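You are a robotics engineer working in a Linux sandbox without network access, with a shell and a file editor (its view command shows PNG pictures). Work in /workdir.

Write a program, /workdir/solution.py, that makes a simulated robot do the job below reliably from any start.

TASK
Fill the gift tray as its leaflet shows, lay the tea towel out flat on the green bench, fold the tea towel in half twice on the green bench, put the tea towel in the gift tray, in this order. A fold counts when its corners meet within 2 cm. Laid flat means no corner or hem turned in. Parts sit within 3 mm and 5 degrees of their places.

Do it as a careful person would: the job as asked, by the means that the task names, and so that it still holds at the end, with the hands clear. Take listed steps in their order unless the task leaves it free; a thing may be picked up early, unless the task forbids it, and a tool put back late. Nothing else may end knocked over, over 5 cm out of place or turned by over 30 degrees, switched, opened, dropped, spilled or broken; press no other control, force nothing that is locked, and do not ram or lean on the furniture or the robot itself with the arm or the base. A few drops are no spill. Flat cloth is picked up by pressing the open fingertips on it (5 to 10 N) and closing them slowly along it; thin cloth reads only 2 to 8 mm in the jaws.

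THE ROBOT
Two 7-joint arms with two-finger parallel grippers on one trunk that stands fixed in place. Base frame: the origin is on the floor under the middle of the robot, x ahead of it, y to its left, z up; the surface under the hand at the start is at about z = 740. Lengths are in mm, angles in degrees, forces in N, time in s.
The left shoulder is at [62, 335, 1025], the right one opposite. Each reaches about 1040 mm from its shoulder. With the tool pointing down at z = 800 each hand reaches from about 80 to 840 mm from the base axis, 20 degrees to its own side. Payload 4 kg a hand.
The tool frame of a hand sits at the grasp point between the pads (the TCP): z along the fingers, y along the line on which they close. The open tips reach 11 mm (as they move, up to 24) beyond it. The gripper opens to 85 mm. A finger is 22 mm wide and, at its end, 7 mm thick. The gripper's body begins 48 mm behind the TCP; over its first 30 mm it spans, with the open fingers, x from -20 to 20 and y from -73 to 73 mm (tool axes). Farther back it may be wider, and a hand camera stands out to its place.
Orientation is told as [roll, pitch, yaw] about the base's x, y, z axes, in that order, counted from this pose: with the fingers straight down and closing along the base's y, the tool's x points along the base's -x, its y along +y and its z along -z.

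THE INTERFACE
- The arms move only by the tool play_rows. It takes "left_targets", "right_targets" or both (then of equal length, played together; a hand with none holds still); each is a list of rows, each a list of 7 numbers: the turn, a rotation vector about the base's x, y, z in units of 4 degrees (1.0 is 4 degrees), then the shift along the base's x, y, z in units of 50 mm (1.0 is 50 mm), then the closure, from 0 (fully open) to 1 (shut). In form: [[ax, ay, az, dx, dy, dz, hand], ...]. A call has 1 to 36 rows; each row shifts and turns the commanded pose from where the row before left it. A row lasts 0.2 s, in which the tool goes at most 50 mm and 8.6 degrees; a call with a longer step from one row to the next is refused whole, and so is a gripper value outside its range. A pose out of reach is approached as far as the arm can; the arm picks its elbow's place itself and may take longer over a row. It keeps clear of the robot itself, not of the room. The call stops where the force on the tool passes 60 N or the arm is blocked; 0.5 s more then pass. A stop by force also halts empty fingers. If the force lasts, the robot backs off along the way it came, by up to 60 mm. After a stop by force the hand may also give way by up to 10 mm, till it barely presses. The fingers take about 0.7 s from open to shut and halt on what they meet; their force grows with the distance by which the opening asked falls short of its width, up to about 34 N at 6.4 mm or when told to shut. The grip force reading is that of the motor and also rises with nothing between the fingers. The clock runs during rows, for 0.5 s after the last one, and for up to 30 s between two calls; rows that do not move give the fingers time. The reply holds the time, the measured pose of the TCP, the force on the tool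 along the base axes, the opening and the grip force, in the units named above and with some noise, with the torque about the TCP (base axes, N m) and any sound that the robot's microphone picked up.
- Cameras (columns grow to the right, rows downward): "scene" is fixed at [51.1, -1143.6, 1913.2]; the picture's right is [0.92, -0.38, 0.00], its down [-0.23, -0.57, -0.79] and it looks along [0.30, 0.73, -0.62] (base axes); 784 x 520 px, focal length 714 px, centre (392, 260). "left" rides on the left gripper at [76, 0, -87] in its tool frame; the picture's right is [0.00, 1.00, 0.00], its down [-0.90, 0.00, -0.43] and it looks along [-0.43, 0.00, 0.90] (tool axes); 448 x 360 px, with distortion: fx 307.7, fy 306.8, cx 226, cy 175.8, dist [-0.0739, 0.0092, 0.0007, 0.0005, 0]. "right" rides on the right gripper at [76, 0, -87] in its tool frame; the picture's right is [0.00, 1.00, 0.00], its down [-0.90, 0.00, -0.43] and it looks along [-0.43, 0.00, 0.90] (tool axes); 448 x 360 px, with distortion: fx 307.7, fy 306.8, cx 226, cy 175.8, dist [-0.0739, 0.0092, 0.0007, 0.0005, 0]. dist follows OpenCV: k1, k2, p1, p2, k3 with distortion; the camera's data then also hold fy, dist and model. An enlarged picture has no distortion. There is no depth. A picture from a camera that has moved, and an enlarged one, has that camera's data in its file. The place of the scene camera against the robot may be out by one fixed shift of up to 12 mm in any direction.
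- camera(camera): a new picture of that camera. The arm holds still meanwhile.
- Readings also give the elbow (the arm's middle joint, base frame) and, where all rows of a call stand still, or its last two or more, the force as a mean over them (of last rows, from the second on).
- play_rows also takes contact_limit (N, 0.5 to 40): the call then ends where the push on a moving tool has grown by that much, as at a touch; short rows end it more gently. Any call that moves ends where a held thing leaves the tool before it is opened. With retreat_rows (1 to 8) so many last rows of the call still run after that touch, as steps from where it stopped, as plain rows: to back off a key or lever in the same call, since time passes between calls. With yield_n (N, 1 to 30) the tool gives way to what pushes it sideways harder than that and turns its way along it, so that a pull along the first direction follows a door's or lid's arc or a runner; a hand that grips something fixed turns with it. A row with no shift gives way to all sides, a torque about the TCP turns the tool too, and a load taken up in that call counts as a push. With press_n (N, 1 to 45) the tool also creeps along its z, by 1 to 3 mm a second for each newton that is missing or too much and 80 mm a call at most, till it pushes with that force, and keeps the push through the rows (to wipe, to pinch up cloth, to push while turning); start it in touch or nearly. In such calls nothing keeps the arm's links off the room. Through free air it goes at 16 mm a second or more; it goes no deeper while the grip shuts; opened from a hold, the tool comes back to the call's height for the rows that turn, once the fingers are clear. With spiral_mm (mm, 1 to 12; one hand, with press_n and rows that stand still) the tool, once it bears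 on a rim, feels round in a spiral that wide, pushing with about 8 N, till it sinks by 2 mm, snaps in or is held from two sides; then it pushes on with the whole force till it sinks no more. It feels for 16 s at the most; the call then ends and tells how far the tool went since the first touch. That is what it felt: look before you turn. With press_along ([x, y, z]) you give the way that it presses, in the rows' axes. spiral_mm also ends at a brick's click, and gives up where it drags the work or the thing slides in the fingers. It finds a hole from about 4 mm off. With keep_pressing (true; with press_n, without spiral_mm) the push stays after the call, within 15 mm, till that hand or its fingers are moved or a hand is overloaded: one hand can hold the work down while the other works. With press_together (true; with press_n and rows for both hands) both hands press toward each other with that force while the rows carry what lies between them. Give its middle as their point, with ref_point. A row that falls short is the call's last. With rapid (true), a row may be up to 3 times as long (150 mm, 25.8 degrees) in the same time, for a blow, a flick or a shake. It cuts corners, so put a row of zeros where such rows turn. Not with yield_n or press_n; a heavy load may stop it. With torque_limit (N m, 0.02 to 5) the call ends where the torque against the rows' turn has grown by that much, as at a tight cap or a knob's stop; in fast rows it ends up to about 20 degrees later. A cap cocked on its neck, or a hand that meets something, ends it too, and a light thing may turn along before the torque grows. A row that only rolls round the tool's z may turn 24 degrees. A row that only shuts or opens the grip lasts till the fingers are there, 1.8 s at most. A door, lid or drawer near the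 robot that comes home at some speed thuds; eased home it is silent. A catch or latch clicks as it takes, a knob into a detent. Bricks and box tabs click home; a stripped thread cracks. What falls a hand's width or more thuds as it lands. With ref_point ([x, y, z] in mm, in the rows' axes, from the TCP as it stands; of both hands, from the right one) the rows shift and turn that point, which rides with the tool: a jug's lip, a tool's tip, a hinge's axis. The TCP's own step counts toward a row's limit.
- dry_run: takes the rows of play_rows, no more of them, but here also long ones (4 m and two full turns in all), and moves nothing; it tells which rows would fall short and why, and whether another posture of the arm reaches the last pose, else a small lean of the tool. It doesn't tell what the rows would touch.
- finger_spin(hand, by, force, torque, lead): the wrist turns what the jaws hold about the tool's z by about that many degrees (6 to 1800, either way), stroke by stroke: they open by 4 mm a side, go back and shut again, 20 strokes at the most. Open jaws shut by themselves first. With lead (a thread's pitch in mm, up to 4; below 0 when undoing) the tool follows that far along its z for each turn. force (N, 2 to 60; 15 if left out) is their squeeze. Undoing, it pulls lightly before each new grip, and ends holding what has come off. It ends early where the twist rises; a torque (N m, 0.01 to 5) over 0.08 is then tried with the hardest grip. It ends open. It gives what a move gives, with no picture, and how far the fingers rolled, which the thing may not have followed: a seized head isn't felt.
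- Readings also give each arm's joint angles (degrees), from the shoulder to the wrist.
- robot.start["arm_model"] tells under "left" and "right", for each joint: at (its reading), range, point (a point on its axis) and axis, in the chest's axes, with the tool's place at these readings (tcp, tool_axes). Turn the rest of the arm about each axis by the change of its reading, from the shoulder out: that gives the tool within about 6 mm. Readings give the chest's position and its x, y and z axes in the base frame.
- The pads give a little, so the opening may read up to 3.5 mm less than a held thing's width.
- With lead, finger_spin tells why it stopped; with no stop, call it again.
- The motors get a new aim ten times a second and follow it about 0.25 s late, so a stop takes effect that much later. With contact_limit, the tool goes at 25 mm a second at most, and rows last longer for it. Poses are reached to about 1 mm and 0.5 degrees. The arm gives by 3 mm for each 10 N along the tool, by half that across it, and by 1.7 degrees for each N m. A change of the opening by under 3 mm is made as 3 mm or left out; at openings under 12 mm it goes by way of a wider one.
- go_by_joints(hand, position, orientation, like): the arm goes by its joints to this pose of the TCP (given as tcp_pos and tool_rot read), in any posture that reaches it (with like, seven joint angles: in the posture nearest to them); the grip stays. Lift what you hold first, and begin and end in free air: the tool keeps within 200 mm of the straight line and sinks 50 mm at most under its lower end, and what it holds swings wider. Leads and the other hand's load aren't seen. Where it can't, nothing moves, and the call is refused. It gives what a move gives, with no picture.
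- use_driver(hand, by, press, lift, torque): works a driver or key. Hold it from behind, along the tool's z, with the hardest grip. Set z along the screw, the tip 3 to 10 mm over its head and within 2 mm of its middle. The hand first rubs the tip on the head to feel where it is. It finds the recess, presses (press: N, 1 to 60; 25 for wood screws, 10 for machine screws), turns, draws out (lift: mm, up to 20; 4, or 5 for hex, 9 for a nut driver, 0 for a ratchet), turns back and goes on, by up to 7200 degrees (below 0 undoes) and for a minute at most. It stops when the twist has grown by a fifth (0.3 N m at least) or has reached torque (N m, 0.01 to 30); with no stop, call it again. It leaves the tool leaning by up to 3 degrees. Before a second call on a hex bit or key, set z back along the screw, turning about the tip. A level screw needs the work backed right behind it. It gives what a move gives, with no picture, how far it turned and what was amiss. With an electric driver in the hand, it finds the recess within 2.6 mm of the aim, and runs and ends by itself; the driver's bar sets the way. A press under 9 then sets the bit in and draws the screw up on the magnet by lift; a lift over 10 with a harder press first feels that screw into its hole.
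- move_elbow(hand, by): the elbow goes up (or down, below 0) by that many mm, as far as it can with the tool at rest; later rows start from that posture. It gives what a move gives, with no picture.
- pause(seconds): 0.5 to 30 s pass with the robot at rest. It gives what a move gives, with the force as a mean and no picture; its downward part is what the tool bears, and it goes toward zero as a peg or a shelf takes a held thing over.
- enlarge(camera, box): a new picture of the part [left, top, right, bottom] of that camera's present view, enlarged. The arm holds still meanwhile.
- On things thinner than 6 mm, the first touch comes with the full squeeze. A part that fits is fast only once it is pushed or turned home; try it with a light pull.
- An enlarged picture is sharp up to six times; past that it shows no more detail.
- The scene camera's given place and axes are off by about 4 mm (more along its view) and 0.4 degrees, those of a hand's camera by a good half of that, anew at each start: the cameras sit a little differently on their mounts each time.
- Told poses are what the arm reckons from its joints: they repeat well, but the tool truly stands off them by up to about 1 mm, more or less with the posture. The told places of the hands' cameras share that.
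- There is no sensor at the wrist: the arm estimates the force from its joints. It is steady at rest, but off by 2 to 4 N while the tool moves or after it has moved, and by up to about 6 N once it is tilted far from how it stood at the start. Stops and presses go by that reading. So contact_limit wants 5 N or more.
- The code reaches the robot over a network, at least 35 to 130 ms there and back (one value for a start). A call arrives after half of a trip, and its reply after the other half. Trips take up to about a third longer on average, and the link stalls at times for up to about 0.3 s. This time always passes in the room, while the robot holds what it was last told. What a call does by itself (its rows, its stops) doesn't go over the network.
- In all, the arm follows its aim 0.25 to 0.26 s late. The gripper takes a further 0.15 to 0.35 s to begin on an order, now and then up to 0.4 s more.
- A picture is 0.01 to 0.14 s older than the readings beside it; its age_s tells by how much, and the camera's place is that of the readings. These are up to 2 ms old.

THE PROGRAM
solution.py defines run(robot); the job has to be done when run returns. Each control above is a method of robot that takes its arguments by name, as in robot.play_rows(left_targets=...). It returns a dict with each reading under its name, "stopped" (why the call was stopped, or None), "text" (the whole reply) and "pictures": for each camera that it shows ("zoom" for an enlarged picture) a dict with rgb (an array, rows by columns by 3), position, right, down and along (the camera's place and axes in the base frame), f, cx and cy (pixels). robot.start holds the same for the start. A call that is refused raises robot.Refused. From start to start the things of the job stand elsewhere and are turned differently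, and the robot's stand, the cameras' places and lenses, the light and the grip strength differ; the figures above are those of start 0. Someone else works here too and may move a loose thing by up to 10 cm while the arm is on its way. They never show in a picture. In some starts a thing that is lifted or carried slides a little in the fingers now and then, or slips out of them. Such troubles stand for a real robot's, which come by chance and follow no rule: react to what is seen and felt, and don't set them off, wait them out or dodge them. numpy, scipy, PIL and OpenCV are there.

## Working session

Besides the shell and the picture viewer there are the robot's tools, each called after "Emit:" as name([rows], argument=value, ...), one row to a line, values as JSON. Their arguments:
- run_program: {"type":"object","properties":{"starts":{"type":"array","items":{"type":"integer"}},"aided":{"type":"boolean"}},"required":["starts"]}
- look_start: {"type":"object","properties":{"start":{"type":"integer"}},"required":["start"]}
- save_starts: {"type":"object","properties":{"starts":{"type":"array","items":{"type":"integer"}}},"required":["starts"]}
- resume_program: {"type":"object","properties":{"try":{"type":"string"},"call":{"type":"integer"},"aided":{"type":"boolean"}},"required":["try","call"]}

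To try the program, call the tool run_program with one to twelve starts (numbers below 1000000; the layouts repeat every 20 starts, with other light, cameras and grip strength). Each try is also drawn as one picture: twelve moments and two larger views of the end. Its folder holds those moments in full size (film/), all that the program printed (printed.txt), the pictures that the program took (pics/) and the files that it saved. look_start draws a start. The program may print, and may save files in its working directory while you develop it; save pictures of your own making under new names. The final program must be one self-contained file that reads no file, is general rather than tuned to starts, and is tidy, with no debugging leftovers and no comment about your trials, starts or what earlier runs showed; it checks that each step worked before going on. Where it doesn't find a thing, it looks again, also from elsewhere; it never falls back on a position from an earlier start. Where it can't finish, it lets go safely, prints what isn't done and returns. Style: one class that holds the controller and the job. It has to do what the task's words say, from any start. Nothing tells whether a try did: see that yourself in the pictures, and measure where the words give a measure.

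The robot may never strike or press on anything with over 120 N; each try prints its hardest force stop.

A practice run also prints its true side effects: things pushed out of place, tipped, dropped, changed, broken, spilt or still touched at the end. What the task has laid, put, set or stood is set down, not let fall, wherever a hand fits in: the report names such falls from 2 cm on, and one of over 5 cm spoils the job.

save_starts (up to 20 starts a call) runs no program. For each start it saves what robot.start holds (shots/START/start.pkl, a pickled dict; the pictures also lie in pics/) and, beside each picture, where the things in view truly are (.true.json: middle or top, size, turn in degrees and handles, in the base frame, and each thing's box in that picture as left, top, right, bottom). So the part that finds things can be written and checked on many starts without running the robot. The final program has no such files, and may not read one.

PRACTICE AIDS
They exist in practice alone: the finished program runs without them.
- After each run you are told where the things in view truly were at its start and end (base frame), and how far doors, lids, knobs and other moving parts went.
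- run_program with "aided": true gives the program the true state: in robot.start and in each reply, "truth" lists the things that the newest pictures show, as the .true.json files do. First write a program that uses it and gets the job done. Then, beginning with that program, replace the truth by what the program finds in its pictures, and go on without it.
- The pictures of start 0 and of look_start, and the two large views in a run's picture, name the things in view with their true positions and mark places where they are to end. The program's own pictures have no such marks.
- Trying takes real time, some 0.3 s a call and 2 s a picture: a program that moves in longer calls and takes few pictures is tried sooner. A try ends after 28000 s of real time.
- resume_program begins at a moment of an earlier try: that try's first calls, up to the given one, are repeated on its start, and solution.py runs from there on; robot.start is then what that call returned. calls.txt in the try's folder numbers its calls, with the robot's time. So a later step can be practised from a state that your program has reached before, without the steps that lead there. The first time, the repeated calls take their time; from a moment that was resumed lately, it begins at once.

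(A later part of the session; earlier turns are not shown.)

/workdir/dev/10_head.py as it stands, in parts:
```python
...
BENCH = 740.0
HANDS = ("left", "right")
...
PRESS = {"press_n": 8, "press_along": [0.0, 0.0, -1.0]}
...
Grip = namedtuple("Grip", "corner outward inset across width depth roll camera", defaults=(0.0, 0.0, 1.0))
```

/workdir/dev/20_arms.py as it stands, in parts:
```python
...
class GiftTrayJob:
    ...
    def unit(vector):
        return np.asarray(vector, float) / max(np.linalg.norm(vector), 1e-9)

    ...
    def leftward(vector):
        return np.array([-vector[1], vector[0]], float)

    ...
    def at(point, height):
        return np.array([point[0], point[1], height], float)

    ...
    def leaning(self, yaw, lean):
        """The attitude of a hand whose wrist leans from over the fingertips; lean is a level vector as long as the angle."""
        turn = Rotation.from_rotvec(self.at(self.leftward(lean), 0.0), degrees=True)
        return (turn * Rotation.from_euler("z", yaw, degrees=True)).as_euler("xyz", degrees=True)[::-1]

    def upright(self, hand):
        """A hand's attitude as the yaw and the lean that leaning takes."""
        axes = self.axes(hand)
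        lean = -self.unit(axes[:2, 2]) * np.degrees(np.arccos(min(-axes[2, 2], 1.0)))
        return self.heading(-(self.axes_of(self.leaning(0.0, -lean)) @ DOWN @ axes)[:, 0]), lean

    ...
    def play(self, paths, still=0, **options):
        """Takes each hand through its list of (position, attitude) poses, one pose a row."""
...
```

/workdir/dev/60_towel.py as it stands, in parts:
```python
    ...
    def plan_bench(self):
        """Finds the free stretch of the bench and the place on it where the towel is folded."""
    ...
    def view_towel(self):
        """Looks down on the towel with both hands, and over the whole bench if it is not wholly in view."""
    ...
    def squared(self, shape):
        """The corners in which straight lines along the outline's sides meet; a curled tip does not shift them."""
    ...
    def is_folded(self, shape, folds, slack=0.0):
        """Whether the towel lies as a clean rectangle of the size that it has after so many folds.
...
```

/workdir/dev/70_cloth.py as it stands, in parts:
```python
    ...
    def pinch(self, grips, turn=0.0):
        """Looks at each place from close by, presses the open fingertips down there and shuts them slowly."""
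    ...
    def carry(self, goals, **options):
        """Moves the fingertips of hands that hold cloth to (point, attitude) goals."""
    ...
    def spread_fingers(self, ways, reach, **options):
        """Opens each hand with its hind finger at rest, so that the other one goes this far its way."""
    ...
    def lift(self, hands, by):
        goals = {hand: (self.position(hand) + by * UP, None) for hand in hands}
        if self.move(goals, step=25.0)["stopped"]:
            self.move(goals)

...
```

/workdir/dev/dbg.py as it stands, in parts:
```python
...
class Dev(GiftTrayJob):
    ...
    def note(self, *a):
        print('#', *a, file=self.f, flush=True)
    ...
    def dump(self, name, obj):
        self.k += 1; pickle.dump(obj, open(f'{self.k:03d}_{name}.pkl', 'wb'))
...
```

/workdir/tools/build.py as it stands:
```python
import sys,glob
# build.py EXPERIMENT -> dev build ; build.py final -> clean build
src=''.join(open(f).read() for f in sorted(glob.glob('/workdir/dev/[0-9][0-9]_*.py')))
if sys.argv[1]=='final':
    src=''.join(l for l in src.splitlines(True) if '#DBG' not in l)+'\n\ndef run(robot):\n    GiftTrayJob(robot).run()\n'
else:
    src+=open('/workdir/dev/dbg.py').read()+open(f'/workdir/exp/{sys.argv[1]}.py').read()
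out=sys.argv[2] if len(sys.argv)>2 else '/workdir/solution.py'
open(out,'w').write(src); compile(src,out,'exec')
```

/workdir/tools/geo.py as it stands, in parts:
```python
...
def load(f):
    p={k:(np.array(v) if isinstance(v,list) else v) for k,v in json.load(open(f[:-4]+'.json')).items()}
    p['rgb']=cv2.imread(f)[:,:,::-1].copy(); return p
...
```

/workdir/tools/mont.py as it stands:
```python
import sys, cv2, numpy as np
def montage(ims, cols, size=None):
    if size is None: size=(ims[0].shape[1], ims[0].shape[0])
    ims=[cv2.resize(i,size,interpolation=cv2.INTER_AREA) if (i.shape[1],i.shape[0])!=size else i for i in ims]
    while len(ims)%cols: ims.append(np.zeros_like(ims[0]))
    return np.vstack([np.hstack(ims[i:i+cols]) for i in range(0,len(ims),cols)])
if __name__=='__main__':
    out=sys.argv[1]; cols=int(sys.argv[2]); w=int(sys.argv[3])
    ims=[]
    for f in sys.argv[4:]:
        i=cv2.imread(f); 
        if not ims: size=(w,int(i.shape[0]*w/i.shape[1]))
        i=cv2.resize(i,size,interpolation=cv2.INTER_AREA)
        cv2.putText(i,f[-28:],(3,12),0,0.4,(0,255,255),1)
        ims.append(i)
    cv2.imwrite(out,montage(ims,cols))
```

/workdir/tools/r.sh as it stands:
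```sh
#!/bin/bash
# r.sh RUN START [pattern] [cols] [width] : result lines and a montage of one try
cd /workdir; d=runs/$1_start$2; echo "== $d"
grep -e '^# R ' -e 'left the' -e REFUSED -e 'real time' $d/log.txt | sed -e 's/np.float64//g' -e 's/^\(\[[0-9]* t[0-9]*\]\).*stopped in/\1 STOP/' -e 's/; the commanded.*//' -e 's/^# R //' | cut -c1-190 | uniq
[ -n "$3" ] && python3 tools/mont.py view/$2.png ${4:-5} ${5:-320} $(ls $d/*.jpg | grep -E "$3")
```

```bash
cd /workdir; tools/r.sh 083 7 'pinched|packet|shape|free|down' 6 320
```

```text
== runs/083_start7
zone [-468.  144.] [ 454. -135.] 654.0
view TRUE [[292,150,750],[302,151,750],[290,150,741],[293,143,750]] open 0.27 top 763 d [10,12,7,15,9,12]
folded? 2 [150. 214. 147. 217.] gaps [6. 2. 4. 1.] 1.021 [0.99, 0.99, 1.0, 1.0]
TRIAL 52 70 45
again [(4.3, 7.0)] [(4.0, 24.6)]
pinched 29 [4.0] [[349, 106, 745]] TRUE [[331,148,748],[333,150,748],[321,147,741],[332,139,748]] open 0.23 top 768 d [3,15,9,14,12,11]
packet 33 [3.6] [[475, 96, 962]] TRUE [[458,137,947],[458,124,779],[386,31,788],[463,129,952]] open 0.13 top 981 d [169,206,11,118,204,173]
down 43 [3.6] [[409, 41, 744]] TRUE [[391,84,741],[528,-20,741],[514,-8,745],[392,75,746]] open 0.26 top 791 d [172,148,10,19,154,166]
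free 46 [65.5] [[377, 44, 792]] TRUE [[336,84,744],[520,-24,741],[502,-14,741],[332,73,750]] open 0.3 top 785 d [213,191,13,21,193,212]
view TRUE [[336,84,744],[520,-24,741],[502,-14,741],[332,73,750]] open 0.3 top 785 d [213,191,13,21,193,212]
TRIAL 62 80 45
# real time 282
```

View /workdir/view/7.png

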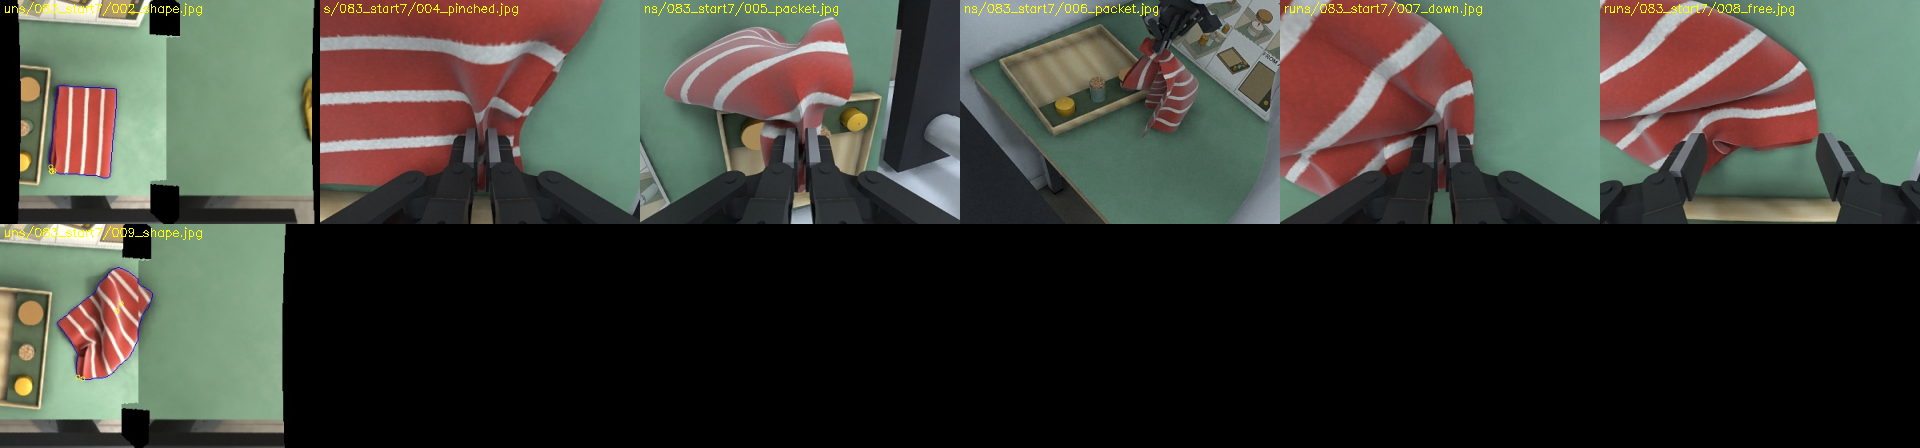

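```bash
cd /workdir; cat >> dev/dbg.py <<'E'
def _quick(self, tag):
    import os
    f = f'/workdir/cache_{tag}.pkl'; keys = 'tray heights heap front bench_tint mount_error places placed done zone spot back'.split()
    if os.path.exists(f):
        d, pics = pickle.load(open(f, 'rb')); self.__dict__.update(d); self.robot.start['pictures'] = pics; self.resume()
    else:
        self.refind(); self.plan_bench(); pickle.dump(({k: getattr(self, k) for k in keys}, {h: self.robot.start['pictures'][h] for h in HANDS}), open(f, 'wb'))
Dev.quick = _quick
E
cat > exp/m8.py <<'E'
TRIALS=((82,72,45,4.0),(84,100,45,0.0),(82,72,45,4.0),(84,100,45,0.0))
def experiment(j):
    j.quick('7'); j.steps.append('fold'); j.shots=1
    for k,(width,depth,inset,roll) in enumerate(TRIALS):
        shape=j.view_towel(); j.is_folded(shape,2)
        a,_,_,d=corners=j.squared(shape)
        inward=-j.leftward(j.unit(a-d))
        grip=Grip(a,j.unit(a-d),inset,inward,width,depth,roll,-1.0)
        j.note('R TRIAL',width,depth,inset,roll)
        j.steps.append('tray')
        j.pinch({'left':grip})
        tip=j.tip('left'); yaw=j.upright('left')[0]
        j.carry({'left':(tip+j.at(8*inward,60),j.leaning(yaw,0*inward))},step=18.0)
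        j.debug_held('packet',['left'])
        j.carry({'left':(j.at(tip[:2]-(0 if k else -5)*inward-(0,25.0 if k==0 else 0),BENCH+8),j.leaning(yaw,0*inward))},step=12.0,still=1)
        j.play({'left': []}, still=3, **PRESS)
        j.spread_fingers({'left':-inward}, 85.0, **PRESS)
        j.lift(['left'],60.0)
        j.debug_held('free',['left'])
        j.steps.append('fold')
E
python3 tools/build.py m8
```

```text
(no output)
```

Emit:
resume_program(try="079_start7", call=406, aided=true)

```text
start 7: the program ran to its end; ended at 640 s after 78 calls; force stops 0; side effects: none; picture: runs/084_start7/film.png
truly, at the start (base frame, mm): gift tray middle [419.0, 304.0, 755.0], turned -96.0 degrees; candle tin middle [538.0, 96.0, 761.0], turned -69.0 degrees; match jar middle [608.0, 135.0, 769.0], turned -74.0 degrees; beeswax votive middle [452.0, 69.0, 765.0], turned 117.0 degrees; tin lid middle [286.0, 15.0, 746.0], turned -87.0 degrees; jar cork middle [370.0, 39.0, 751.0], turned 32.0 degrees; tea towel middle [380.0, -123.0, 761.0], its own corners [[476.0, -21.0, 751.0], [485.0, -76.0, 746.0], [312.0, -248.0, 741.0], [407.0, -42.0, 762.0]], 21% lying open; green bench top [588.0, -244.0, 740.0], turned -90.0 degrees; gift tray top [422.0, 342.0, 744.0], turned -96.0 degrees; gift tray leaflet middle [761.0, 136.0, 873.0], turned -94.0 degrees
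truly, at the end (base frame, mm): gift tray middle [419.0, 304.0, 755.0], turned -96.0 degrees; candle tin middle [491.0, 201.0, 769.0], turned -69.0 degrees; match jar middle [406.0, 209.0, 777.0], turned -74.0 degrees; beeswax votive middle [325.0, 217.0, 773.0], turned 117.0 degrees; tin lid middle [491.0, 201.0, 787.0], turned -87.0 degrees; jar cork middle [406.0, 209.0, 808.0], turned 32.0 degrees; tea towel middle [350.0, 66.0, 752.0], its own corners [[311.0, 119.0, 771.0], [310.0, 111.0, 742.0], [298.0, 127.0, 741.0], [308.0, 121.0, 768.0]], 19% lying open; green bench top [588.0, -244.0, 740.0], turned -90.0 degrees; gift tray leaflet middle [761.0, 136.0, 873.0], turned -94.0 degrees
CRASH ^^
  File "solution.py", line 1047, in pinch
    grips = {hand: self.find_corner(hand, grip) for hand, grip in grips.items()}
                   ~~~~~~~~~~~~~~~~^^^^^^^^^^^^
  File "solution.py", line 994, in find_corner
    raise Failed("the towel was moved")
<run_path>.Failed: the towel was moved
```

```bash
cd /workdir; tools/r.sh 084 7 'pinched|packet|shape|free|down' 4 400
```

```text
== runs/084_start7
zone [-468.  144.] [ 454. -135.] 654.0
view TRUE [[292,150,750],[302,151,750],[290,150,741],[293,143,750]] open 0.27 top 763 d [10,12,7,15,9,12]
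folded? 2 [151. 214. 147. 218.] gaps [7. 1. 2. 1.] 1.02 [0.99, 0.99, 1.0, 1.0]
TRIAL 82 72 45 4.0
pinched 26 [10.8] [[351, 106, 744]] TRUE [[342,137,764],[343,138,765],[345,141,741],[340,133,755]] open 0.21 top 782 d [2,17,10,24,24,12]
packet 28 [6.8] [[358, 106, 799]] TRUE [[353,139,819],[347,139,816],[358,143,798],[351,134,810]] open 0.19 top 842 d [7,17,10,21,22,9]
free 33 [84.8] [[317, 83, 784]] TRUE [[283,117,753],[279,120,754],[280,123,741],[276,109,746]] open 0.26 top 763 d [5,15,13,13,14,14]
view TRUE [[283,117,753],[279,120,754],[280,123,741],[276,109,746]] open 0.26 top 763 d [5,15,13,13,14,14]
folded? 2 [145. 208. 149. 218.] gaps [2. 4. 0. 1.] 1.022 [0.94, 0.96, 1.0, 0.98]
TRIAL 84 100 45 0.0
pinched 45 [14.4] [[369, 85, 745]] TRUE [[352,116,756],[346,123,746],[347,125,741],[339,109,745]] open 0.19 top 784 d [14,18,18,5,18,16]
packet 47 [14.4] [[377, 86, 802]] TRUE [[357,115,781],[344,123,743],[340,129,741],[360,110,780]] open 0.19 top 840 d [41,48,6,7,46,42]
free 52 [85.2] [[334, 84, 786]] TRUE [[287,115,755],[279,126,741],[281,124,741],[276,109,750]] open 0.21 top 791 d [20,18,13,3,18,19]
view TRUE [[287,115,755],[279,126,741],[281,124,741],[276,109,750]] open 0.21 top 791 d [20,18,13,3,18,19]
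folded? 2 [150. 142. 155. 207.] gaps [19. 15.  5. 19.] 1.062 [0.68, 0.79, 0.96, 0.67]
TRIAL 82 72 45 4.0
pinched 64 [7.6] [[337, 79, 744]] TRUE [[335,103,783],[319,105,744],[319,107,742],[338,108,770]] open 0.16 top 804 d [42,34,14,3,44,32]
packet 66 [7.6] [[342, 80, 798]] TRUE [[343,103,837],[325,104,799],[346,118,762],[345,109,824]] open 0.14 top 858 d [42,63,14,45,77,32]
free 71 [85.2] [[299, 85, 785]] TRUE [[311,119,771],[310,111,742],[298,127,741],[308,121,768]] open 0.19 top 798 d [30,29,5,20,34,28]
view TRUE [[311,119,771],[310,111,742],[298,127,741],[308,121,768]] open 0.19 top 798 d [30,29,5,20,34,28]
folded? 2 [158. 134. 144. 188.] gaps [ 3.  5.  3. 18.] 1.045 [0.82, 0.72, 0.92, 0.86]
TRIAL 84 100 45 0.0
# real time 403
```

View /workdir/view/7.png

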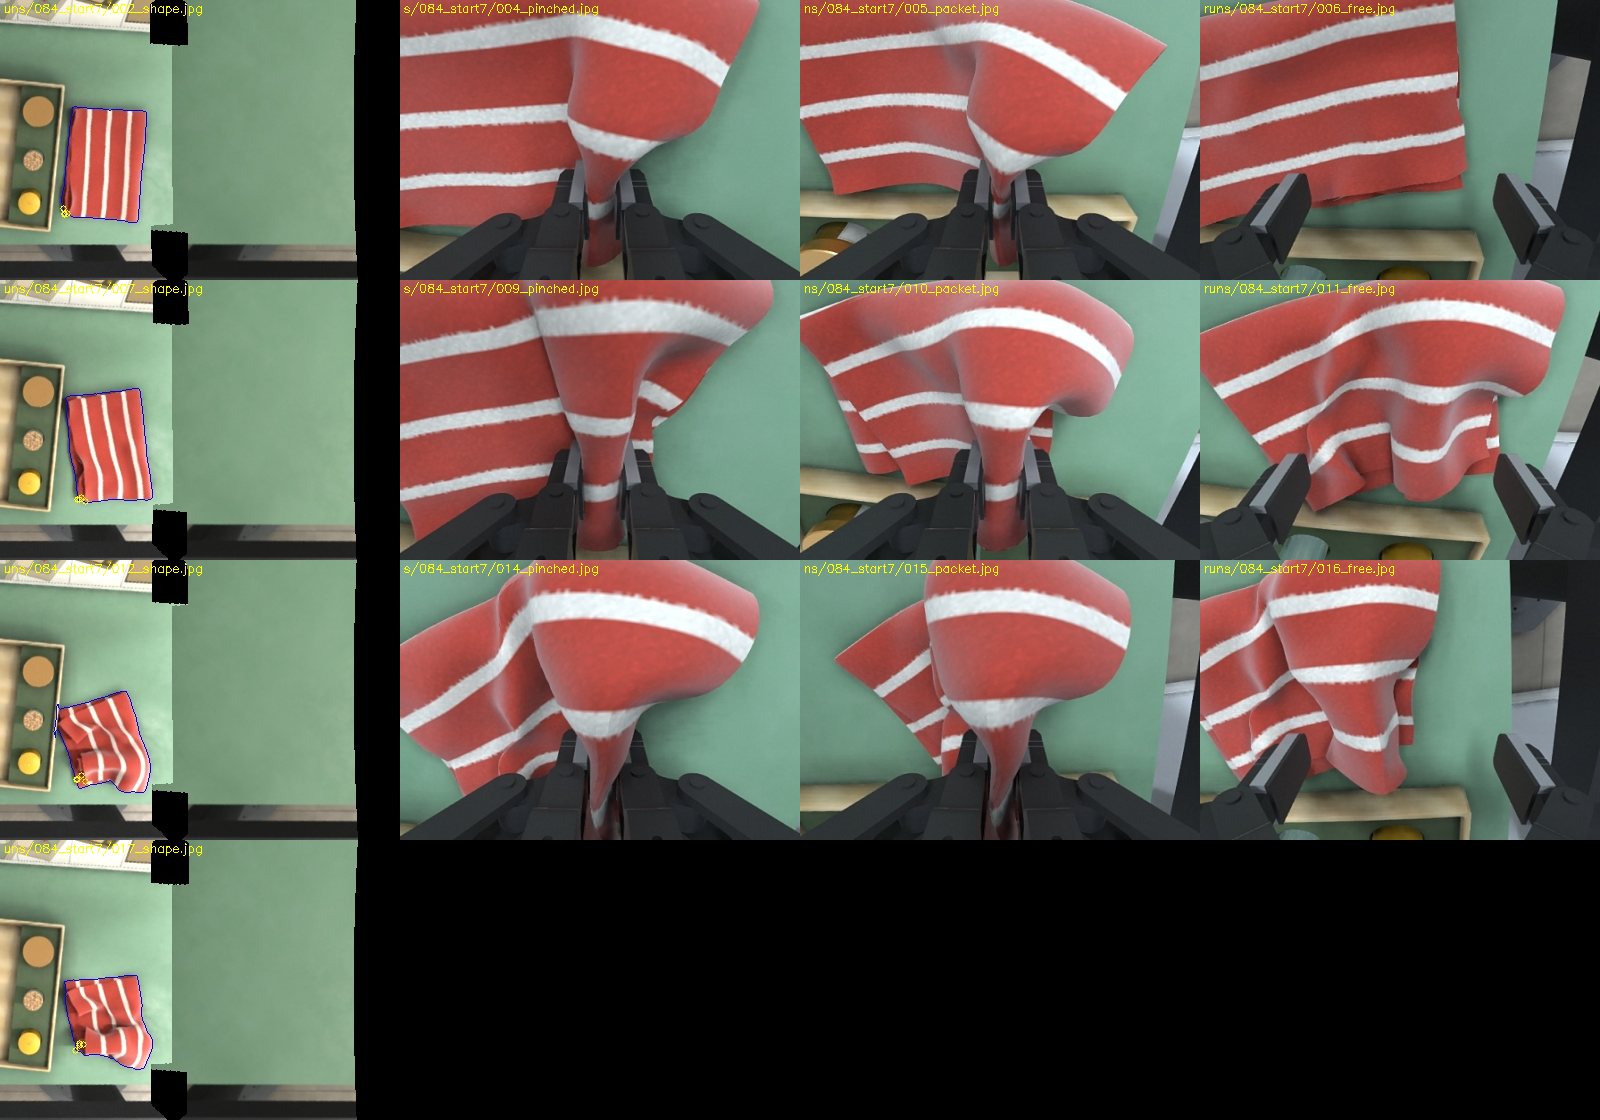

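```bash
cd /workdir; python3 tools/seq.py 077 | cut -c1-260; for s in 124 127 129 130 131 133; do grep -B12 -m1 "TROUBLE" runs/077_start$s/log.txt | grep -E "saved|corner|TROUBLE" | cut -c1-170; done
```

```text
077_start124 
  [036 0.2 [94,142,119,211,253,123]] f-1: P[3.1] t251 P[3.1] t188 (again) P[5.9] t198 P[2.7] t173 P[4.3] t182 !corners were found
  [047 0.22 [43,97,147,88,97,159]] f-1: P[2.7] t352 P[12.1] S458
  [051 0.57 [225,292,408,428,500,219]] f-1: way 0 near !towel was moved
  [054 0.57 [225,292,408,428,500,219]] f-1: way 0 near !towel was moved
  [057 0.57 [225,292,408,428,500,219]] f-1: way 0 near !towel was moved
  [060 0.57 [225,292,408,428,500,219]] f-1: way 0 near !towel was moved
  [063 0.57 [225,292,408,428,500,219]] f-1: way 0 near !towel was moved
  [066 0.57 [225,292,408,428,500,219]] f-1: way 0 near !towel was moved
  [069 0.57 [225,292,408,428,500,219]] f-1: way 0 near !towel was moved
  [072 0.57 [225,292,408,428,500,219]] f-1: (again) P[0.0] !in the fingers
  [074 0.59 [254,291,430,427,507,218]] f-1: way 0 near P[2.0,5.9] S385
  [079 1.0 [292,293,430,435,527,518]] fs: real time 2224 END [080 1.0 [293,293,430,435,527,518]]
077_start125 
  [032 0.26 [96,212,102,249,303,77]] f-1: P[2.3] t346 P[2.6] S459
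  [036 0.57 [271,272,419,415,516,194]] f-1: way 0 near P[11.6,2.3] S381
  [041 1.0 [292,293,431,425,528,508]] fs:
  [042 1.0 [293,293,432,426,529,510]] f0: P[2.0,2.3] S267
  [055 0.52 [295,274,33,11,286,283]] f1: (again) P[12.9,3.3]
  [074 0.27 [18,33,13,8,26,27]] f2: P[8.2] !is held up
  [080 0.18 [33,30,5,12,25,37]] f-1: P[4.0] t121 !towel was moved
  [084 0.17 [190,119,28,88,115,189]] f-1: P[2.3] t297 (again) P[2.3] t299 P[3.6] t318 P[2.3] S460
  [092 0.51 [262,277,396,422,512,185]] f-1: way 0 near P[2.6,2.0] S382
  [097 0.53 [286,259,265,404,493,171]] f-1: way 0 near !towel was moved
  [100 0.53 [286,259,265,404,493,171]] f-1: way 0 near !towel was moved
  [103 0.53 [286,259,265,404,493,171]] f-1: way 0 near !towel was moved real time 2628 END [106 0.53 [286,259,265,404,493,171]]
077_start126 
  [032 0.18 [72,198,54,196,226,99]] f-1: P[3.2] t227 P[2.4] t204 P[3.2] t256 P[3.2] t319 P[2.4] S460
  [042 0.47 [275,228,303,415,495,193]] f-1: way 0 near P[2.4,2.4] S376
  [047 0.81 [294,188,429,410,513,447]] f-1: way 0 near (again) P[1.6,2.4] S386
  [052 0.95 [283,296,414,432,517,508]] f-1: way 0 near P[1.9,6.5] S386
  [057 0.98 [266,290,436,407,520,488]] f-1: way 0 near P[1.9,2.4] S386
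  [062 0.97 [282,292,422,433,519,511]] f-1: way 0 near P[2.4,1.9] S385
  [067 1.0 [295,297,437,420,527,514]] fs:
  [068 1.0 [295,296,437,422,528,515]] f0: P[2.7,1.9] S267 !in the fingers
  [077 0.52 [296,281,19,10,296,282]] f1: (again) P[13.2,3.2]
  [094 0.26 [17,12,16,10,16,20]] f2: P[4.3] real time 2672 END [103 0.26 [36,13,10,16,22,27]]
077_start127 
  [032 0.21 [55,228,72,245,280,85]] f-1: P[3.1] t228 P[4.1] t257 P[4.8] t216 (again) P[2.7] t267 P[2.7] S457
  [042 0.57 [230,254,402,394,510,198]] f-1: way 0 near P[0.0,2.0] !in the fingers
  [047 0.56 [231,256,404,391,510,197]] f-1: way 0 near P[0.0,2.0] !in the fingers
  [052 0.56 [229,258,410,403,509,210]] f-1: way 0 near !towel was moved
  [054 0.56 [229,258,410,403,509,210]] f-1: way 0 near !towel was moved
  [056 0.56 [229,258,410,403,509,210]] f-1: way 0 near P[0.0,2.0] !in the fingers
  [061 0.57 [234,259,410,403,511,207]] f-1: way 0 near P[0.0,2.0] !in the fingers
  [066 0.57 [231,259,411,401,509,209]] f-1: way 0 near P[0.0,2.0] !in the fingers
  [071 0.57 [241,261,412,407,510,207]] f-1: P[2.4] t337 (again) P[2.7] S458
  [075 0.59 [234,250,424,404,518,219]] f-1: way 0 near (again) P[2.7,1.7] S385
  [080 0.95 [297,250,431,418,511,498]] f-1: way 0 near P[1.7,2.0] S384
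  [085 1.0 [296,292,429,428,525,514]] fs: real time 2318 END [086 1.0 [296,293,429,428,525,515]]
077_start128 
  [032 0.17 [80,171,76,187,238,80]] f-1: P[3.2] t218 P[3.2] t196 P[2.4] t360 P[2.8] S348
  [040 0.52 [286,269,407,392,224,371]] f-1: way 0 near P[0.0,1.2] !in the fingers
  [045 0.52 [287,269,415,396,231,379]] f-1: way 0 near P[0.4,1.2] !in the fingers
  [050 0.53 [286,259,409,396,232,381]] f-1: way 0 near !towel was moved
  [052 0.53 [286,259,409,396,232,381]] f-1: way 0 near P[0.0,2.8] !in the fingers
  [057 0.52 [274,249,416,396,241,402]] f-1: way 0 near (again) P[2.0,2.4] S380
  [062 0.98 [287,291,423,430,517,513]] f-1: way 0 near P[2.0,2.4] S386
  [067 1.0 [292,293,426,429,515,521]] fs:
  [068 1.0 [292,294,426,429,516,521]] f0: (again) P[1.6,2.4] S266
  [081 0.5 [290,281,9,9,286,285]] f1: (again) P[3.2,2.8]
  [100 0.27 [22,23,7,7,22,21]] f2: P[13.6] !is held up
  [106 0.21 [44,26,19,22,30,30]] f-1: P[6.0] !on the bench real time 2456 END [109 0.17 [52,64,19,29,46,68]]
077_start129 
  [033 0.25 [91,136,176,193,254,169]] f-1: P[2.3] t329 P[3.2] S459
  [037 0.59 [264,285,396,413,496,178]] f-1: way 0 near (again) P[2.9,1.6] S382
  [042 0.98 [287,284,429,413,520,497]] f-1: way 0 near P[2.0,0.7] !in the fingers
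  [047 0.6 [287,245,347,374,419,148]] f-1: P[2.3] t314 P[2.9] S459
  [051 0.54 [283,218,409,332,465,162]] f-1: way 0 near !towel was moved
  [053 0.54 [283,218,409,332,465,162]] f-1: way 0 near !towel was moved
  [055 0.54 [283,218,409,332,465,162]] f-1: way 0 near P[2.9,2.3] S358
  [061 0.96 [282,293,433,401,525,487]] f-1: way 0 far P[2.9,2.9] S376
  [067 0.96 [289,257,429,407,494,504]] f-1: way 0 far P[2.9,2.9] S383
  [073 0.99 [289,291,437,414,522,507]] f-1: way 0 far P[2.3,3.2] S385
  [079 0.97 [287,290,436,411,522,502]] f-1: way 0 far P[4.9,2.9] S384
  [085 0.97 [287,284,437,410,521,501]] f-1: way 0 far P[2.9,2.3] S386 real time 2292 END [091 0.97 [287,284,437,410,520,501]]
077_start130 
  [032 0.23 [97,219,96,239,305,67]] f-1: P[2.0] t327 P[2.4] S460
  [036 0.56 [282,258,390,431,509,194]] f-1: way 0 near P[2.8,2.0] S384
  [041 0.98 [295,286,434,422,526,509]] f-1: way 0 near (again) P[1.6,2.0] S385
  [046 0.99 [289,294,424,431,523,511]] fs:
  [047 0.99 [290,295,425,432,525,513]] f0: P[1.6,2.4] S267
  [060 0.5 [292,281,6,16,283,290]] f1: P[5.6,11.2] !towel was moved
  [073 0.45 [286,147,6,139,147,286]] f-1: P[10.8] t314 P[4.0] S457
  [077 0.57 [156,287,388,373,240,424]] f-1: way 0 near P[2.4,3.2] S385
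  [082 0.84 [208,231,433,390,482,449]] f-1: way 0 near P[3.2,2.0] S385
  [087 0.99 [271,293,421,409,518,485]] fs:
  [088 0.99 [282,295,422,420,519,501]] f-1: way 0 near P[2.4,2.4] S384
  [093 0.97 [286,291,429,406,517,498]] f-1: way 0 near P[2.0,2.0] S385 real time 2357 END [098 0.99 [282,288,414,423,518,493]]
077_start131 
  [032 0.23 [80,210,96,233,290,91]] f-1: (again) P[2.9] t234 (again) (again) P[3.2] t166 (again) P[4.0] t233 (again) (again) P[3.2] t219 P[3.2] t202 !corners were found
  [044 0.26 [70,81,144,172,125,157]] f-1: P[4.0] t180 P[2.9] t306 P[3.6] S456
  [050 0.29 [266,148,391,248,484,128]] f-1: P[3.6] t324 P[2.5] S460
  [054 0.49 [264,232,282,417,511,274]] f-1: way 0 near P[0.0,13.1] !in the fingers
  [059 0.53 [268,237,285,416,515,283]] f-1: way 0 near !towel was moved
  [062 0.53 [268,237,285,416,515,283]] f-1: way 0 near !towel was moved
  [065 0.53 [268,237,285,416,515,283]] f-1: way 0 near !towel was moved
  [068 0.53 [268,237,285,416,515,283]] f-1: way 0 near !towel was moved
  [071 0.53 [268,237,285,416,515,283]] f-1: way 0 near !towel was moved
  [074 0.53 [268,237,285,416,515,283]] f-1: way 0 near !towel was moved
  [077 0.53 [268,237,285,416,515,283]] f-1: (again) (again) P[4.0] t295 P[2.9] t317 P[12.3] S459
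  [083 0.56 [266,207,427,391,509,221]] f-1: way 0 near (again) P[11.6,2.1] S386 real time 3047 END [088 0.98 [289,280,409,433,522,494]]
077_start132 
  [033 0.23 [88,158,159,224,281,127]] f-1: (again) P[2.8] t235 P[3.2] t181 P[2.8] t235 (again) (again) P[3.2] t304 P[2.3] S458
  [043 0.58 [278,202,421,416,505,239]] f-1: way 0 near P[2.8,2.3] S382
  [048 0.8 [231,200,424,411,497,442]] f-1: way 0 near P[6.9,2.1] S386
  [053 0.99 [283,283,416,432,519,500]] fs:
  [054 0.99 [289,290,423,432,522,511]] f0: (again) (again) P[3.2,2.3] S267
  [067 0.51 [293,277,19,15,288,282]] f1: P[6.4,8.5] P[8.5] real time 2546 END [095 0.27 [55,63,4,5,58,59]]
077_start133 
  [032 0.2 [80,167,136,232,281,131]] f-1: P[3.2] t217 P[3.2] t223 (again) P[3.2] t250 P[3.2] t229 P[2.3] t352 P[2.9] S459
  [044 0.6 [281,260,433,405,500,205]] f-1: way 0 near (again) P[2.0,2.9] S386
  [049 0.91 [252,293,424,433,523,491]] f-1: way 0 near P[2.3,2.0] S385
  [054 0.89 [229,276,434,418,510,477]] f-1: way 0 near P[2.0,2.3] S385
  [059 0.99 [295,284,410,429,523,496]] fs:
  [060 0.99 [294,291,420,430,526,506]] f0: P[1.6,2.3] S267
  [073 0.49 [295,277,18,16,286,286]] f-1: (again) P[3.6] t142 !towel was moved
  [079 0.19 [109,82,27,52,60,128]] f-1: P[13.7] t79 P[10.0] !on the bench
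  [087 0.17 [100,88,38,49,63,131]] f-1: (again) P[3.6] !on the bench
  [090 0.23 [131,190,79,30,114,203]] f-1: P[2.9] t185 P[2.9] t325 (again) P[3.2] S459
  [096 0.6 [284,246,414,403,490,199]] f-1: way 0 near !towel was moved
  [098 0.6 [284,246,414,403,490,199]] f-1: way 0 near P[2.0,2.0] S377 real time 3780 END [103 1.0 [289,291,432,417,521,507]]
077_start134 
  [032 0.22 [77,198,88,233,275,77]] f-1: P[3.2] t239 P[10.4] t217 P[9.2] t333 P[2.9] S461
  [040 0.6 [272,241,412,420,509,212]] f-1: way 0 near P[2.9,2.3] S378
  [045 0.99 [289,290,428,413,524,496]] f-1: way 0 near P[3.2,2.0] S384
  [050 0.98 [290,295,423,430,519,516]] fs:
  [051 0.99 [291,295,424,430,520,516]] f0: P[2.0,2.3] S266
  [064 0.51 [293,287,10,8,290,290]] f1: P[7.9,3.2]
  [083 0.27 [24,32,5,14,29,26]] f2: P[7.9] real time 2007 END [092 0.26 [26,30,2,6,32,24]]
077_start135 
  [033 0.26 [90,155,148,222,286,126]] f-1: P[2.9] t334 (again) P[2.9] S459
  [037 0.59 [278,258,414,426,513,205]] f-1: way 0 near P[2.5,2.5] S384
  [042 0.98 [288,286,434,411,521,500]] f-1: way 0 near P[2.9,2.5] S385
  [047 0.97 [288,284,415,426,519,498]] f-1: way 0 near P[2.5,3.6] S385
  [052 0.98 [285,287,429,411,522,494]] fs:
  [053 0.98 [292,292,431,416,525,503]] f0: P[2.9,2.5] S264
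  [066 0.5 [293,265,29,18,287,271]] f1: P[6.8,7.2]
  [085 0.27 [27,16,25,6,27,11]] f2: P[7.6] real time 1959 END [094 0.28 [174,16,10,153,24,164]]
# saved 046_shape
# R TROUBLE 280 no two opposite corners were found
# saved 043_corner
# corner [544. 168.] [524. 173.] true minus seen [[27.0, -9.0, 24.0], [-169.0, -169.0, 1.0]]
# saved 044_corner
# corner [ 384. -194.] [ 379.9 -197.6] true minus seen [[2.0, 6.0, 6.0], [-25.0, 202.0, 1.0]]
# saved 045_pinched
# saved 046_pinched
# R TROUBLE 263 the towel is not in the fingers
# saved 043_corner
# corner [266.  64.] [260.2  66.1] true minus seen [[4.0, -3.0, 7.0], [287.0, 15.0, 6.0]]
# saved 044_corner
# corner [ 282. -364.] [ 279.5 -364.4] true minus seen [[2.0, -2.0, 5.0], [287.0, 32.0, 13.0]]
# saved 045_pinched
# saved 046_pinched
# R TROUBLE 236 the towel is not in the fingers
# saved 067_corner
# corner [546. 127.] [555.1 142.6] true minus seen [[-215.0, -43.0, 7.0], [-52.0, -215.0, 1.0]]
# saved 068_corner
# corner [335.1 118.4] [337.6 112.5] true minus seen [[-1.0, -11.0, 1.0], [2.0, -12.0, 7.0]]
# saved 069_corner
# corner [555.1 142.6] [550. 171.] true minus seen [[-21.0, -214.0, 1.0], [-208.0, -76.0, 7.0]]
# R TROUBLE 328 the towel was moved
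# saved 042_shape
# R TROUBLE 249 no two opposite corners were found
# saved 077_shape
# saved 078_corner
# corner [ 430. -312.] [ 475.9 -313.6] true minus seen [[73.0, -93.0, 37.0], [66.0, -110.0, 17.0]]
# R TROUBLE 426 the towel was moved
```

```bash
cd /workdir; R=runs/077_start; python3 tools/mont.py view/a.png 6 320 ${R}124/05[1-3]*.jpg ${R}127/04[2-5]*.jpg ${R}128/04[0-3]*.jpg ${R}129/05[1-2]*.jpg ${R}131/05[4-7]*.jpg ${R}131/06[0-1]*.jpg ${R}133/09[6-7]*.jpg ${R}125/09[7-9]*.jpg; grep -A22 "saved 051_shape" ${R}124/log.txt | grep "^#" | cut -c1-160
```

```text
# saved 051_shape
# R view TRUE [[551,-381,760],[363,-259,745],[563,119,745],[321,-44,741]] open 0.57 top 766 d [225,292,408,428,500,219]
# R STATE 320 586 folds -1 ['diagonal', 'trouble', 'diagonal']
# hem? [564. 118.] [ 366. -260.] 427 0.84 0.38 0.63 3 229
# hem? [324. -42.] [ 556. -378.] 408 0.97 0.98 1.0 4 288
# hem? [324. -42.] [ 576. -344.] 393 0.91 0.98 0.99 52 287
# R way 0 near
# saved 052_corner
# corner [324. -42.] [318.7 -48.5] true minus seen [[2.0, 4.0, 1.0], [44.0, -211.0, 5.0]]
# saved 053_corner
# corner [ 576. -344.] [ 551.6 -381.9] true minus seen [[-1.0, 1.0, 20.0], [-189.0, 123.0, 5.0]]
# R TROUBLE 324 the towel was moved
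# saved 054_shape
# R view TRUE [[551,-381,760],[363,-259,745],[563,119,745],[321,-44,741]] open 0.57 top 766 d [225,292,408,428,500,219]
# R STATE 328 603 folds -1 ['diagonal', 'hem', 'trouble']
# hem? [564. 116.] [ 366. -260.] 425 0.84 0.38 0.63 3 229
# hem? [324. -44.] [ 556. -378.] 407 0.97 0.98 1.0 6 288
# hem? [324. -44.] [ 578. -340.] 390 0.9 0.98 0.99 48 286
# R way 0 near
```

View /workdir/view/a.png

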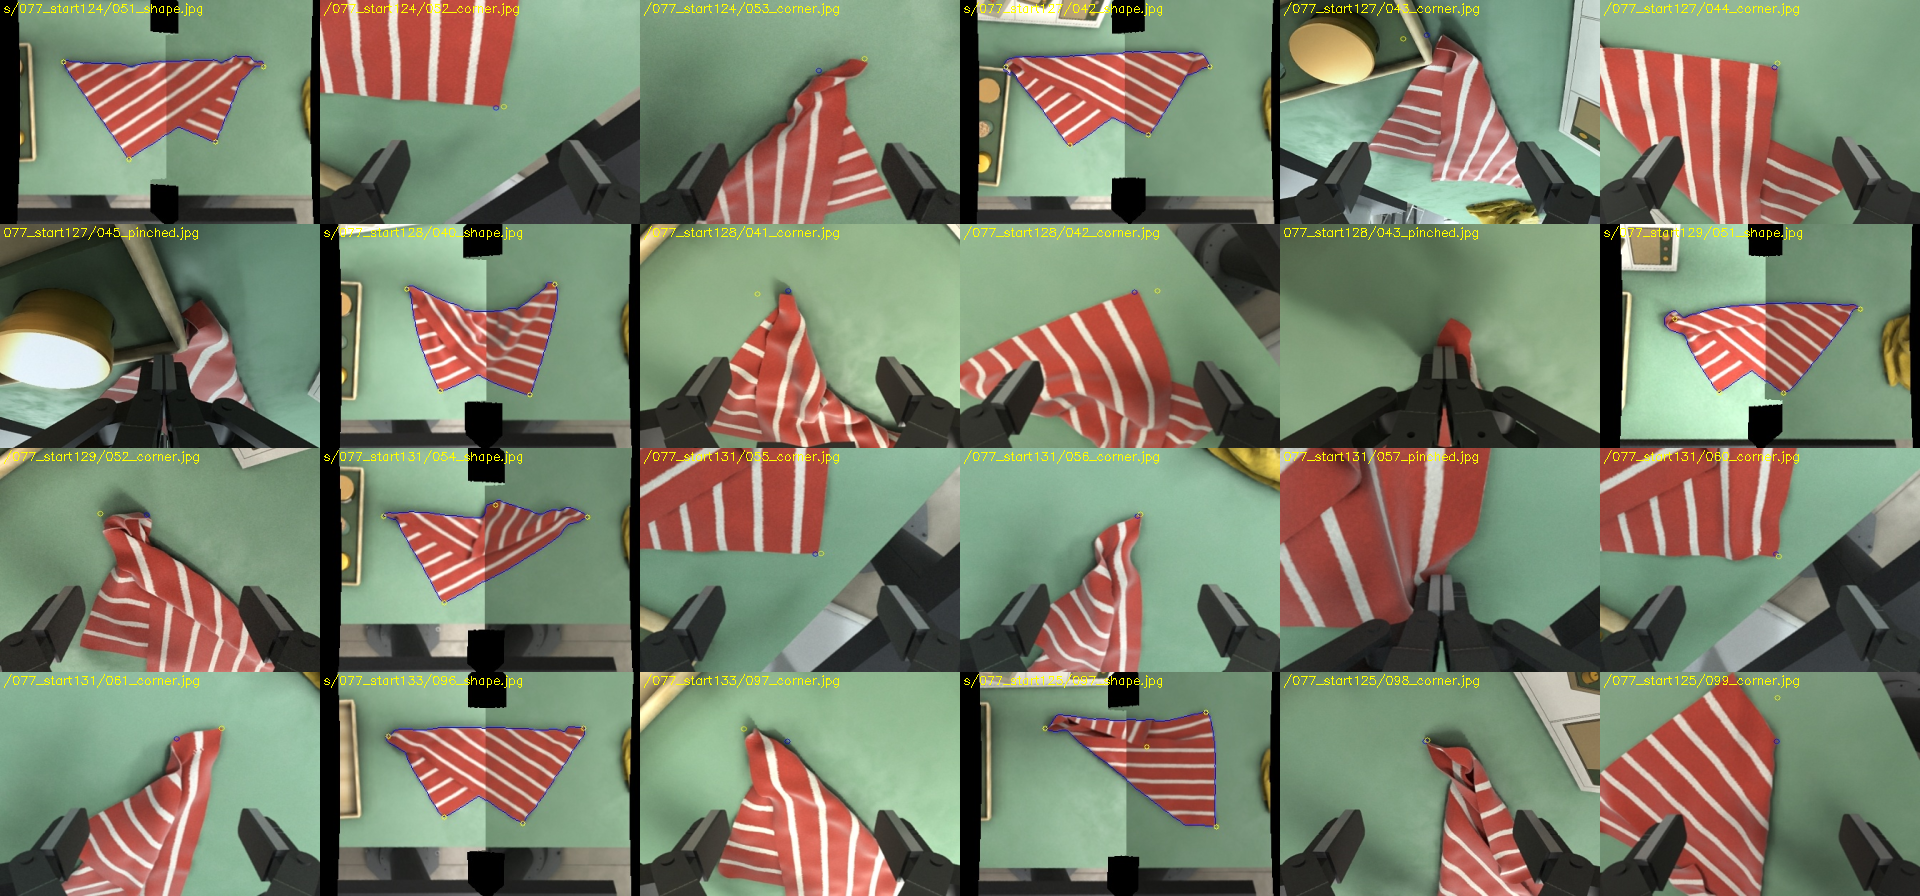

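```bash
cd /workdir; grep -E "^# R " runs/079_start7/log.txt | cut -c1-200 | head -32; grep -o "ey=[0-9]*" runs/079_start7/log.txt | tr '\n' ' '; grep "folded? 1" runs/077_start133/log.txt
```

```text
# R zone [-468.  144.] [ 454. -135.] 654.0
# R view TRUE [[301,116,741],[584,106,747],[586,-319,741],[297,-315,741]] open 0.98 top 750 d [283,289,431,425,520,510]
# R folded? 0 [432. 289. 435. 287.] gaps [8. 7. 3. 3.] 1.007 [1.0, 1.0, 1.0, 1.0]
# R STATE 19 394 folds s ['smooth']
# R ironed 26 [70.3, 70.8] [[559, 75, 790], [558, -284, 793]] TRUE [[318,143,741],[606,141,746],[620,-281,741],[329,-292,741]] open 0.99 top 750 d [288,291,435,422,521,514]
# R view TRUE [[318,143,741],[606,141,746],[620,-281,741],[329,-292,741]] open 0.99 top 750 d [288,291,435,422,521,514]
# R folded? 0 [433. 293. 436. 289.] gaps [7. 7. 4. 4.] 1.006 [1.0, 1.0, 1.0, 1.0]
# R pinched 40 [2.4, 1.9] [[595, 129, 741], [334, 125, 741]] TRUE [[322,125,755],[598,130,751],[615,-276,741],[324,-282,741]] open 0.96 top 762 d [276,291,407,406,497,495]
# R stretched 262 44 [] [] TRUE [[390,-189,1214],[389,87,1210],[397,103,783],[370,-181,782]] open 0.05 top 1217 d [276,285,433,427,521,505]
# R down mates [312. 114.] [ 310. -183.] 58 [2.4, 1.9] [[332, 96, 747], [329, -165, 746]] TRUE [[329,-177,760],[332,98,757],[309,111,747],[310,-182,749]] open 0.5 top 764 d [275,293,23,28,289,281]
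# R free 62 [40.0, 40.4] [[313, 96, 806], [310, -165, 805]] TRUE [[297,-173,744],[321,112,750],[309,113,746],[293,-180,743]] open 0.52 top 757 d [286,293,8,13,286,293]
# R ironed 70 [69.6, 70.3] [[350, 81, 793], [348, -151, 794]] TRUE [[273,-165,744],[301,124,750],[291,124,741],[272,-170,743]] open 0.51 top 754 d [290,295,5,13,290,296]
# R view TRUE [[273,-165,744],[301,124,750],[291,124,741],[272,-170,743]] open 0.51 top 754 d [290,295,5,13,290,296]
# R folded? 1 [304. 211. 297. 212.] gaps [8. 2. 2. 3.] 1.015 [0.98, 0.98, 1.0, 0.99]
# R HALF 74
# R pinched 84 [6.0, 10.3] [[471, -142, 742], [290, -128, 742]] TRUE [[277,-134,761],[302,119,749],[292,119,743],[284,-133,754]] open 0.45 top 761 d [255,252,10,12,254,253]
# R down mates [503. 119.] [290. 134.] 95 [5.5, 10.0] [[477, 68, 755], [301, 81, 755]] TRUE [[289,85,775],[298,126,750],[288,126,743],[295,82,768]] open 0.26 top 776 d [49,51,10,12,52,48]
# R opened 97 [] [] TRUE [[289,83,778],[299,127,749],[288,126,741],[293,80,771]] open 0.26 top 778 d [54,55,9,14,57,52]
# R free 100 [21.6, 22.3] [[478, 88, 818], [302, 100, 818]] TRUE [[289,127,752],[300,127,751],[288,126,741],[290,117,751]] open 0.27 top 774 d [11,14,10,16,11,14]
# R ironed 108 [80.0, 80.8] [[478, 67, 791], [301, 83, 793]] TRUE [[292,150,750],[302,151,750],[290,150,741],[293,143,750]] open 0.27 top 763 d [10,12,7,15,9,12]
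# R view TRUE [[292,150,750],[302,151,750],[290,150,741],[293,143,750]] open 0.27 top 763 d [10,12,7,15,9,12]
# R folded? 2 [151. 214. 147. 218.] gaps [7. 2. 2. 1.] 1.021 [0.99, 0.99, 0.99, 1.0]
# R PACKET 112
# R pinched 122 [6.8] [[334, 102, 744]] TRUE [[318,126,757],[325,138,762],[301,147,749],[329,132,767]] open 0.24 top 777 d [15,37,16,29,28,9]
# R packet 126 [4.0] [[480, 90, 1017]] TRUE [[477,118,1034],[485,130,1033],[445,86,845],[481,120,1038]] open 0.12 top 1050 d [14,199,6,197,194,12]
# R down 136 [4.0] [[375, 372, 757]] TRUE [[368,402,771],[374,411,777],[496,359,745],[371,403,777]] open 0.21 top 792 d [12,136,7,136,138,9]
# R free 138 [40.0] [[359, 373, 820]] TRUE [[322,410,745],[339,429,747],[496,359,745],[320,400,745]] open 0.25 top 791 d [26,181,10,172,181,35]
# R view TRUE [[322,410,745],[339,429,747],[496,359,745],[320,400,745]] open 0.25 top 791 d [26,181,10,172,181,35]
# R in tray 1.0 1.05 [[-72.0, -95.0], [-97.0, 94.0], [25.0, 133.0], [45.0, -95.0]]
# R ironed 147 [75.1] [[383, 395, 797]] TRUE [[306,411,745],[324,431,747],[495,360,745],[302,397,745]] open 0.26 top 794 d [27,197,15,185,196,41]
# R view TRUE [[306,411,745],[324,431,747],[495,360,745],[302,397,745]] open 0.26 top 794 d [27,197,15,185,196,41]
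# R in tray 1.0 1.08 [[-67.0, -122.0], [-94.0, 79.0], [33.0, 117.0], [49.0, -98.0]]
ey=255 ey= ey=311 ey= ey=321 ey= ey=305 ey= ey=305 ey= ey=256 ey= ey=161 ey= ey=148 ey= ey=60 ey= ey=50 ey= ey=49 ey= ey=63 ey= ey=73 ey= ey=92 ey= ey=150 ey= ey=241 ey= ey=232 ey= ey=225 ey= ey=218 ey= ey=217 ey= ey=214 ey= ey=186 ey= ey=238 ey= ey=242 ey= ey=295 ey= ey=298 ey= ey=260 ey= ey=208 ey= ey=215 ey= ey=215 ey= ey=200 ey= ey=173 ey= ey=170 ey= ey=207 ey= ey=205 ey= ey=184 ey= ey=180 ey= ey=180 ey= ey=204 ey= ey=212 ey= ey=251 ey= ey=249 ey= ey=82 ey= ey=80 ey= ey=71 ey= ey=64 ey= ey=64 ey= ey=78 ey= ey=110 ey= ey=168 ey= ey=242 ey= ey=265 ey= ey=265 ey= ey=372 ey= ey=382 ey= ey=382 ey= ey=266 ey= ey=210 ey= ey=197 ey= ey=194 ey= ey=217 ey= ey=231 ey= ey=232 ey= ey=252 ey= ey=249 ey= ey= ey= ey=314 ey=274 ey=215 ey=179 ey=179 ey=195 ey=279 ey=290 ey=274 ey=261 ey=386 ey=348 ey=346 ey=350 ey=353 ey=356 ey=359 ey=367 ey=361 ey=341 ey=372 ey=378 ey=379 ey=387 ey=381 ey=378 ey=342 # R folded? 1 [297. 217. 298. 192.] gaps [ 0.  6.  2. 10.] 1.017 [0.97, 1.0, 0.98, 0.83]
```

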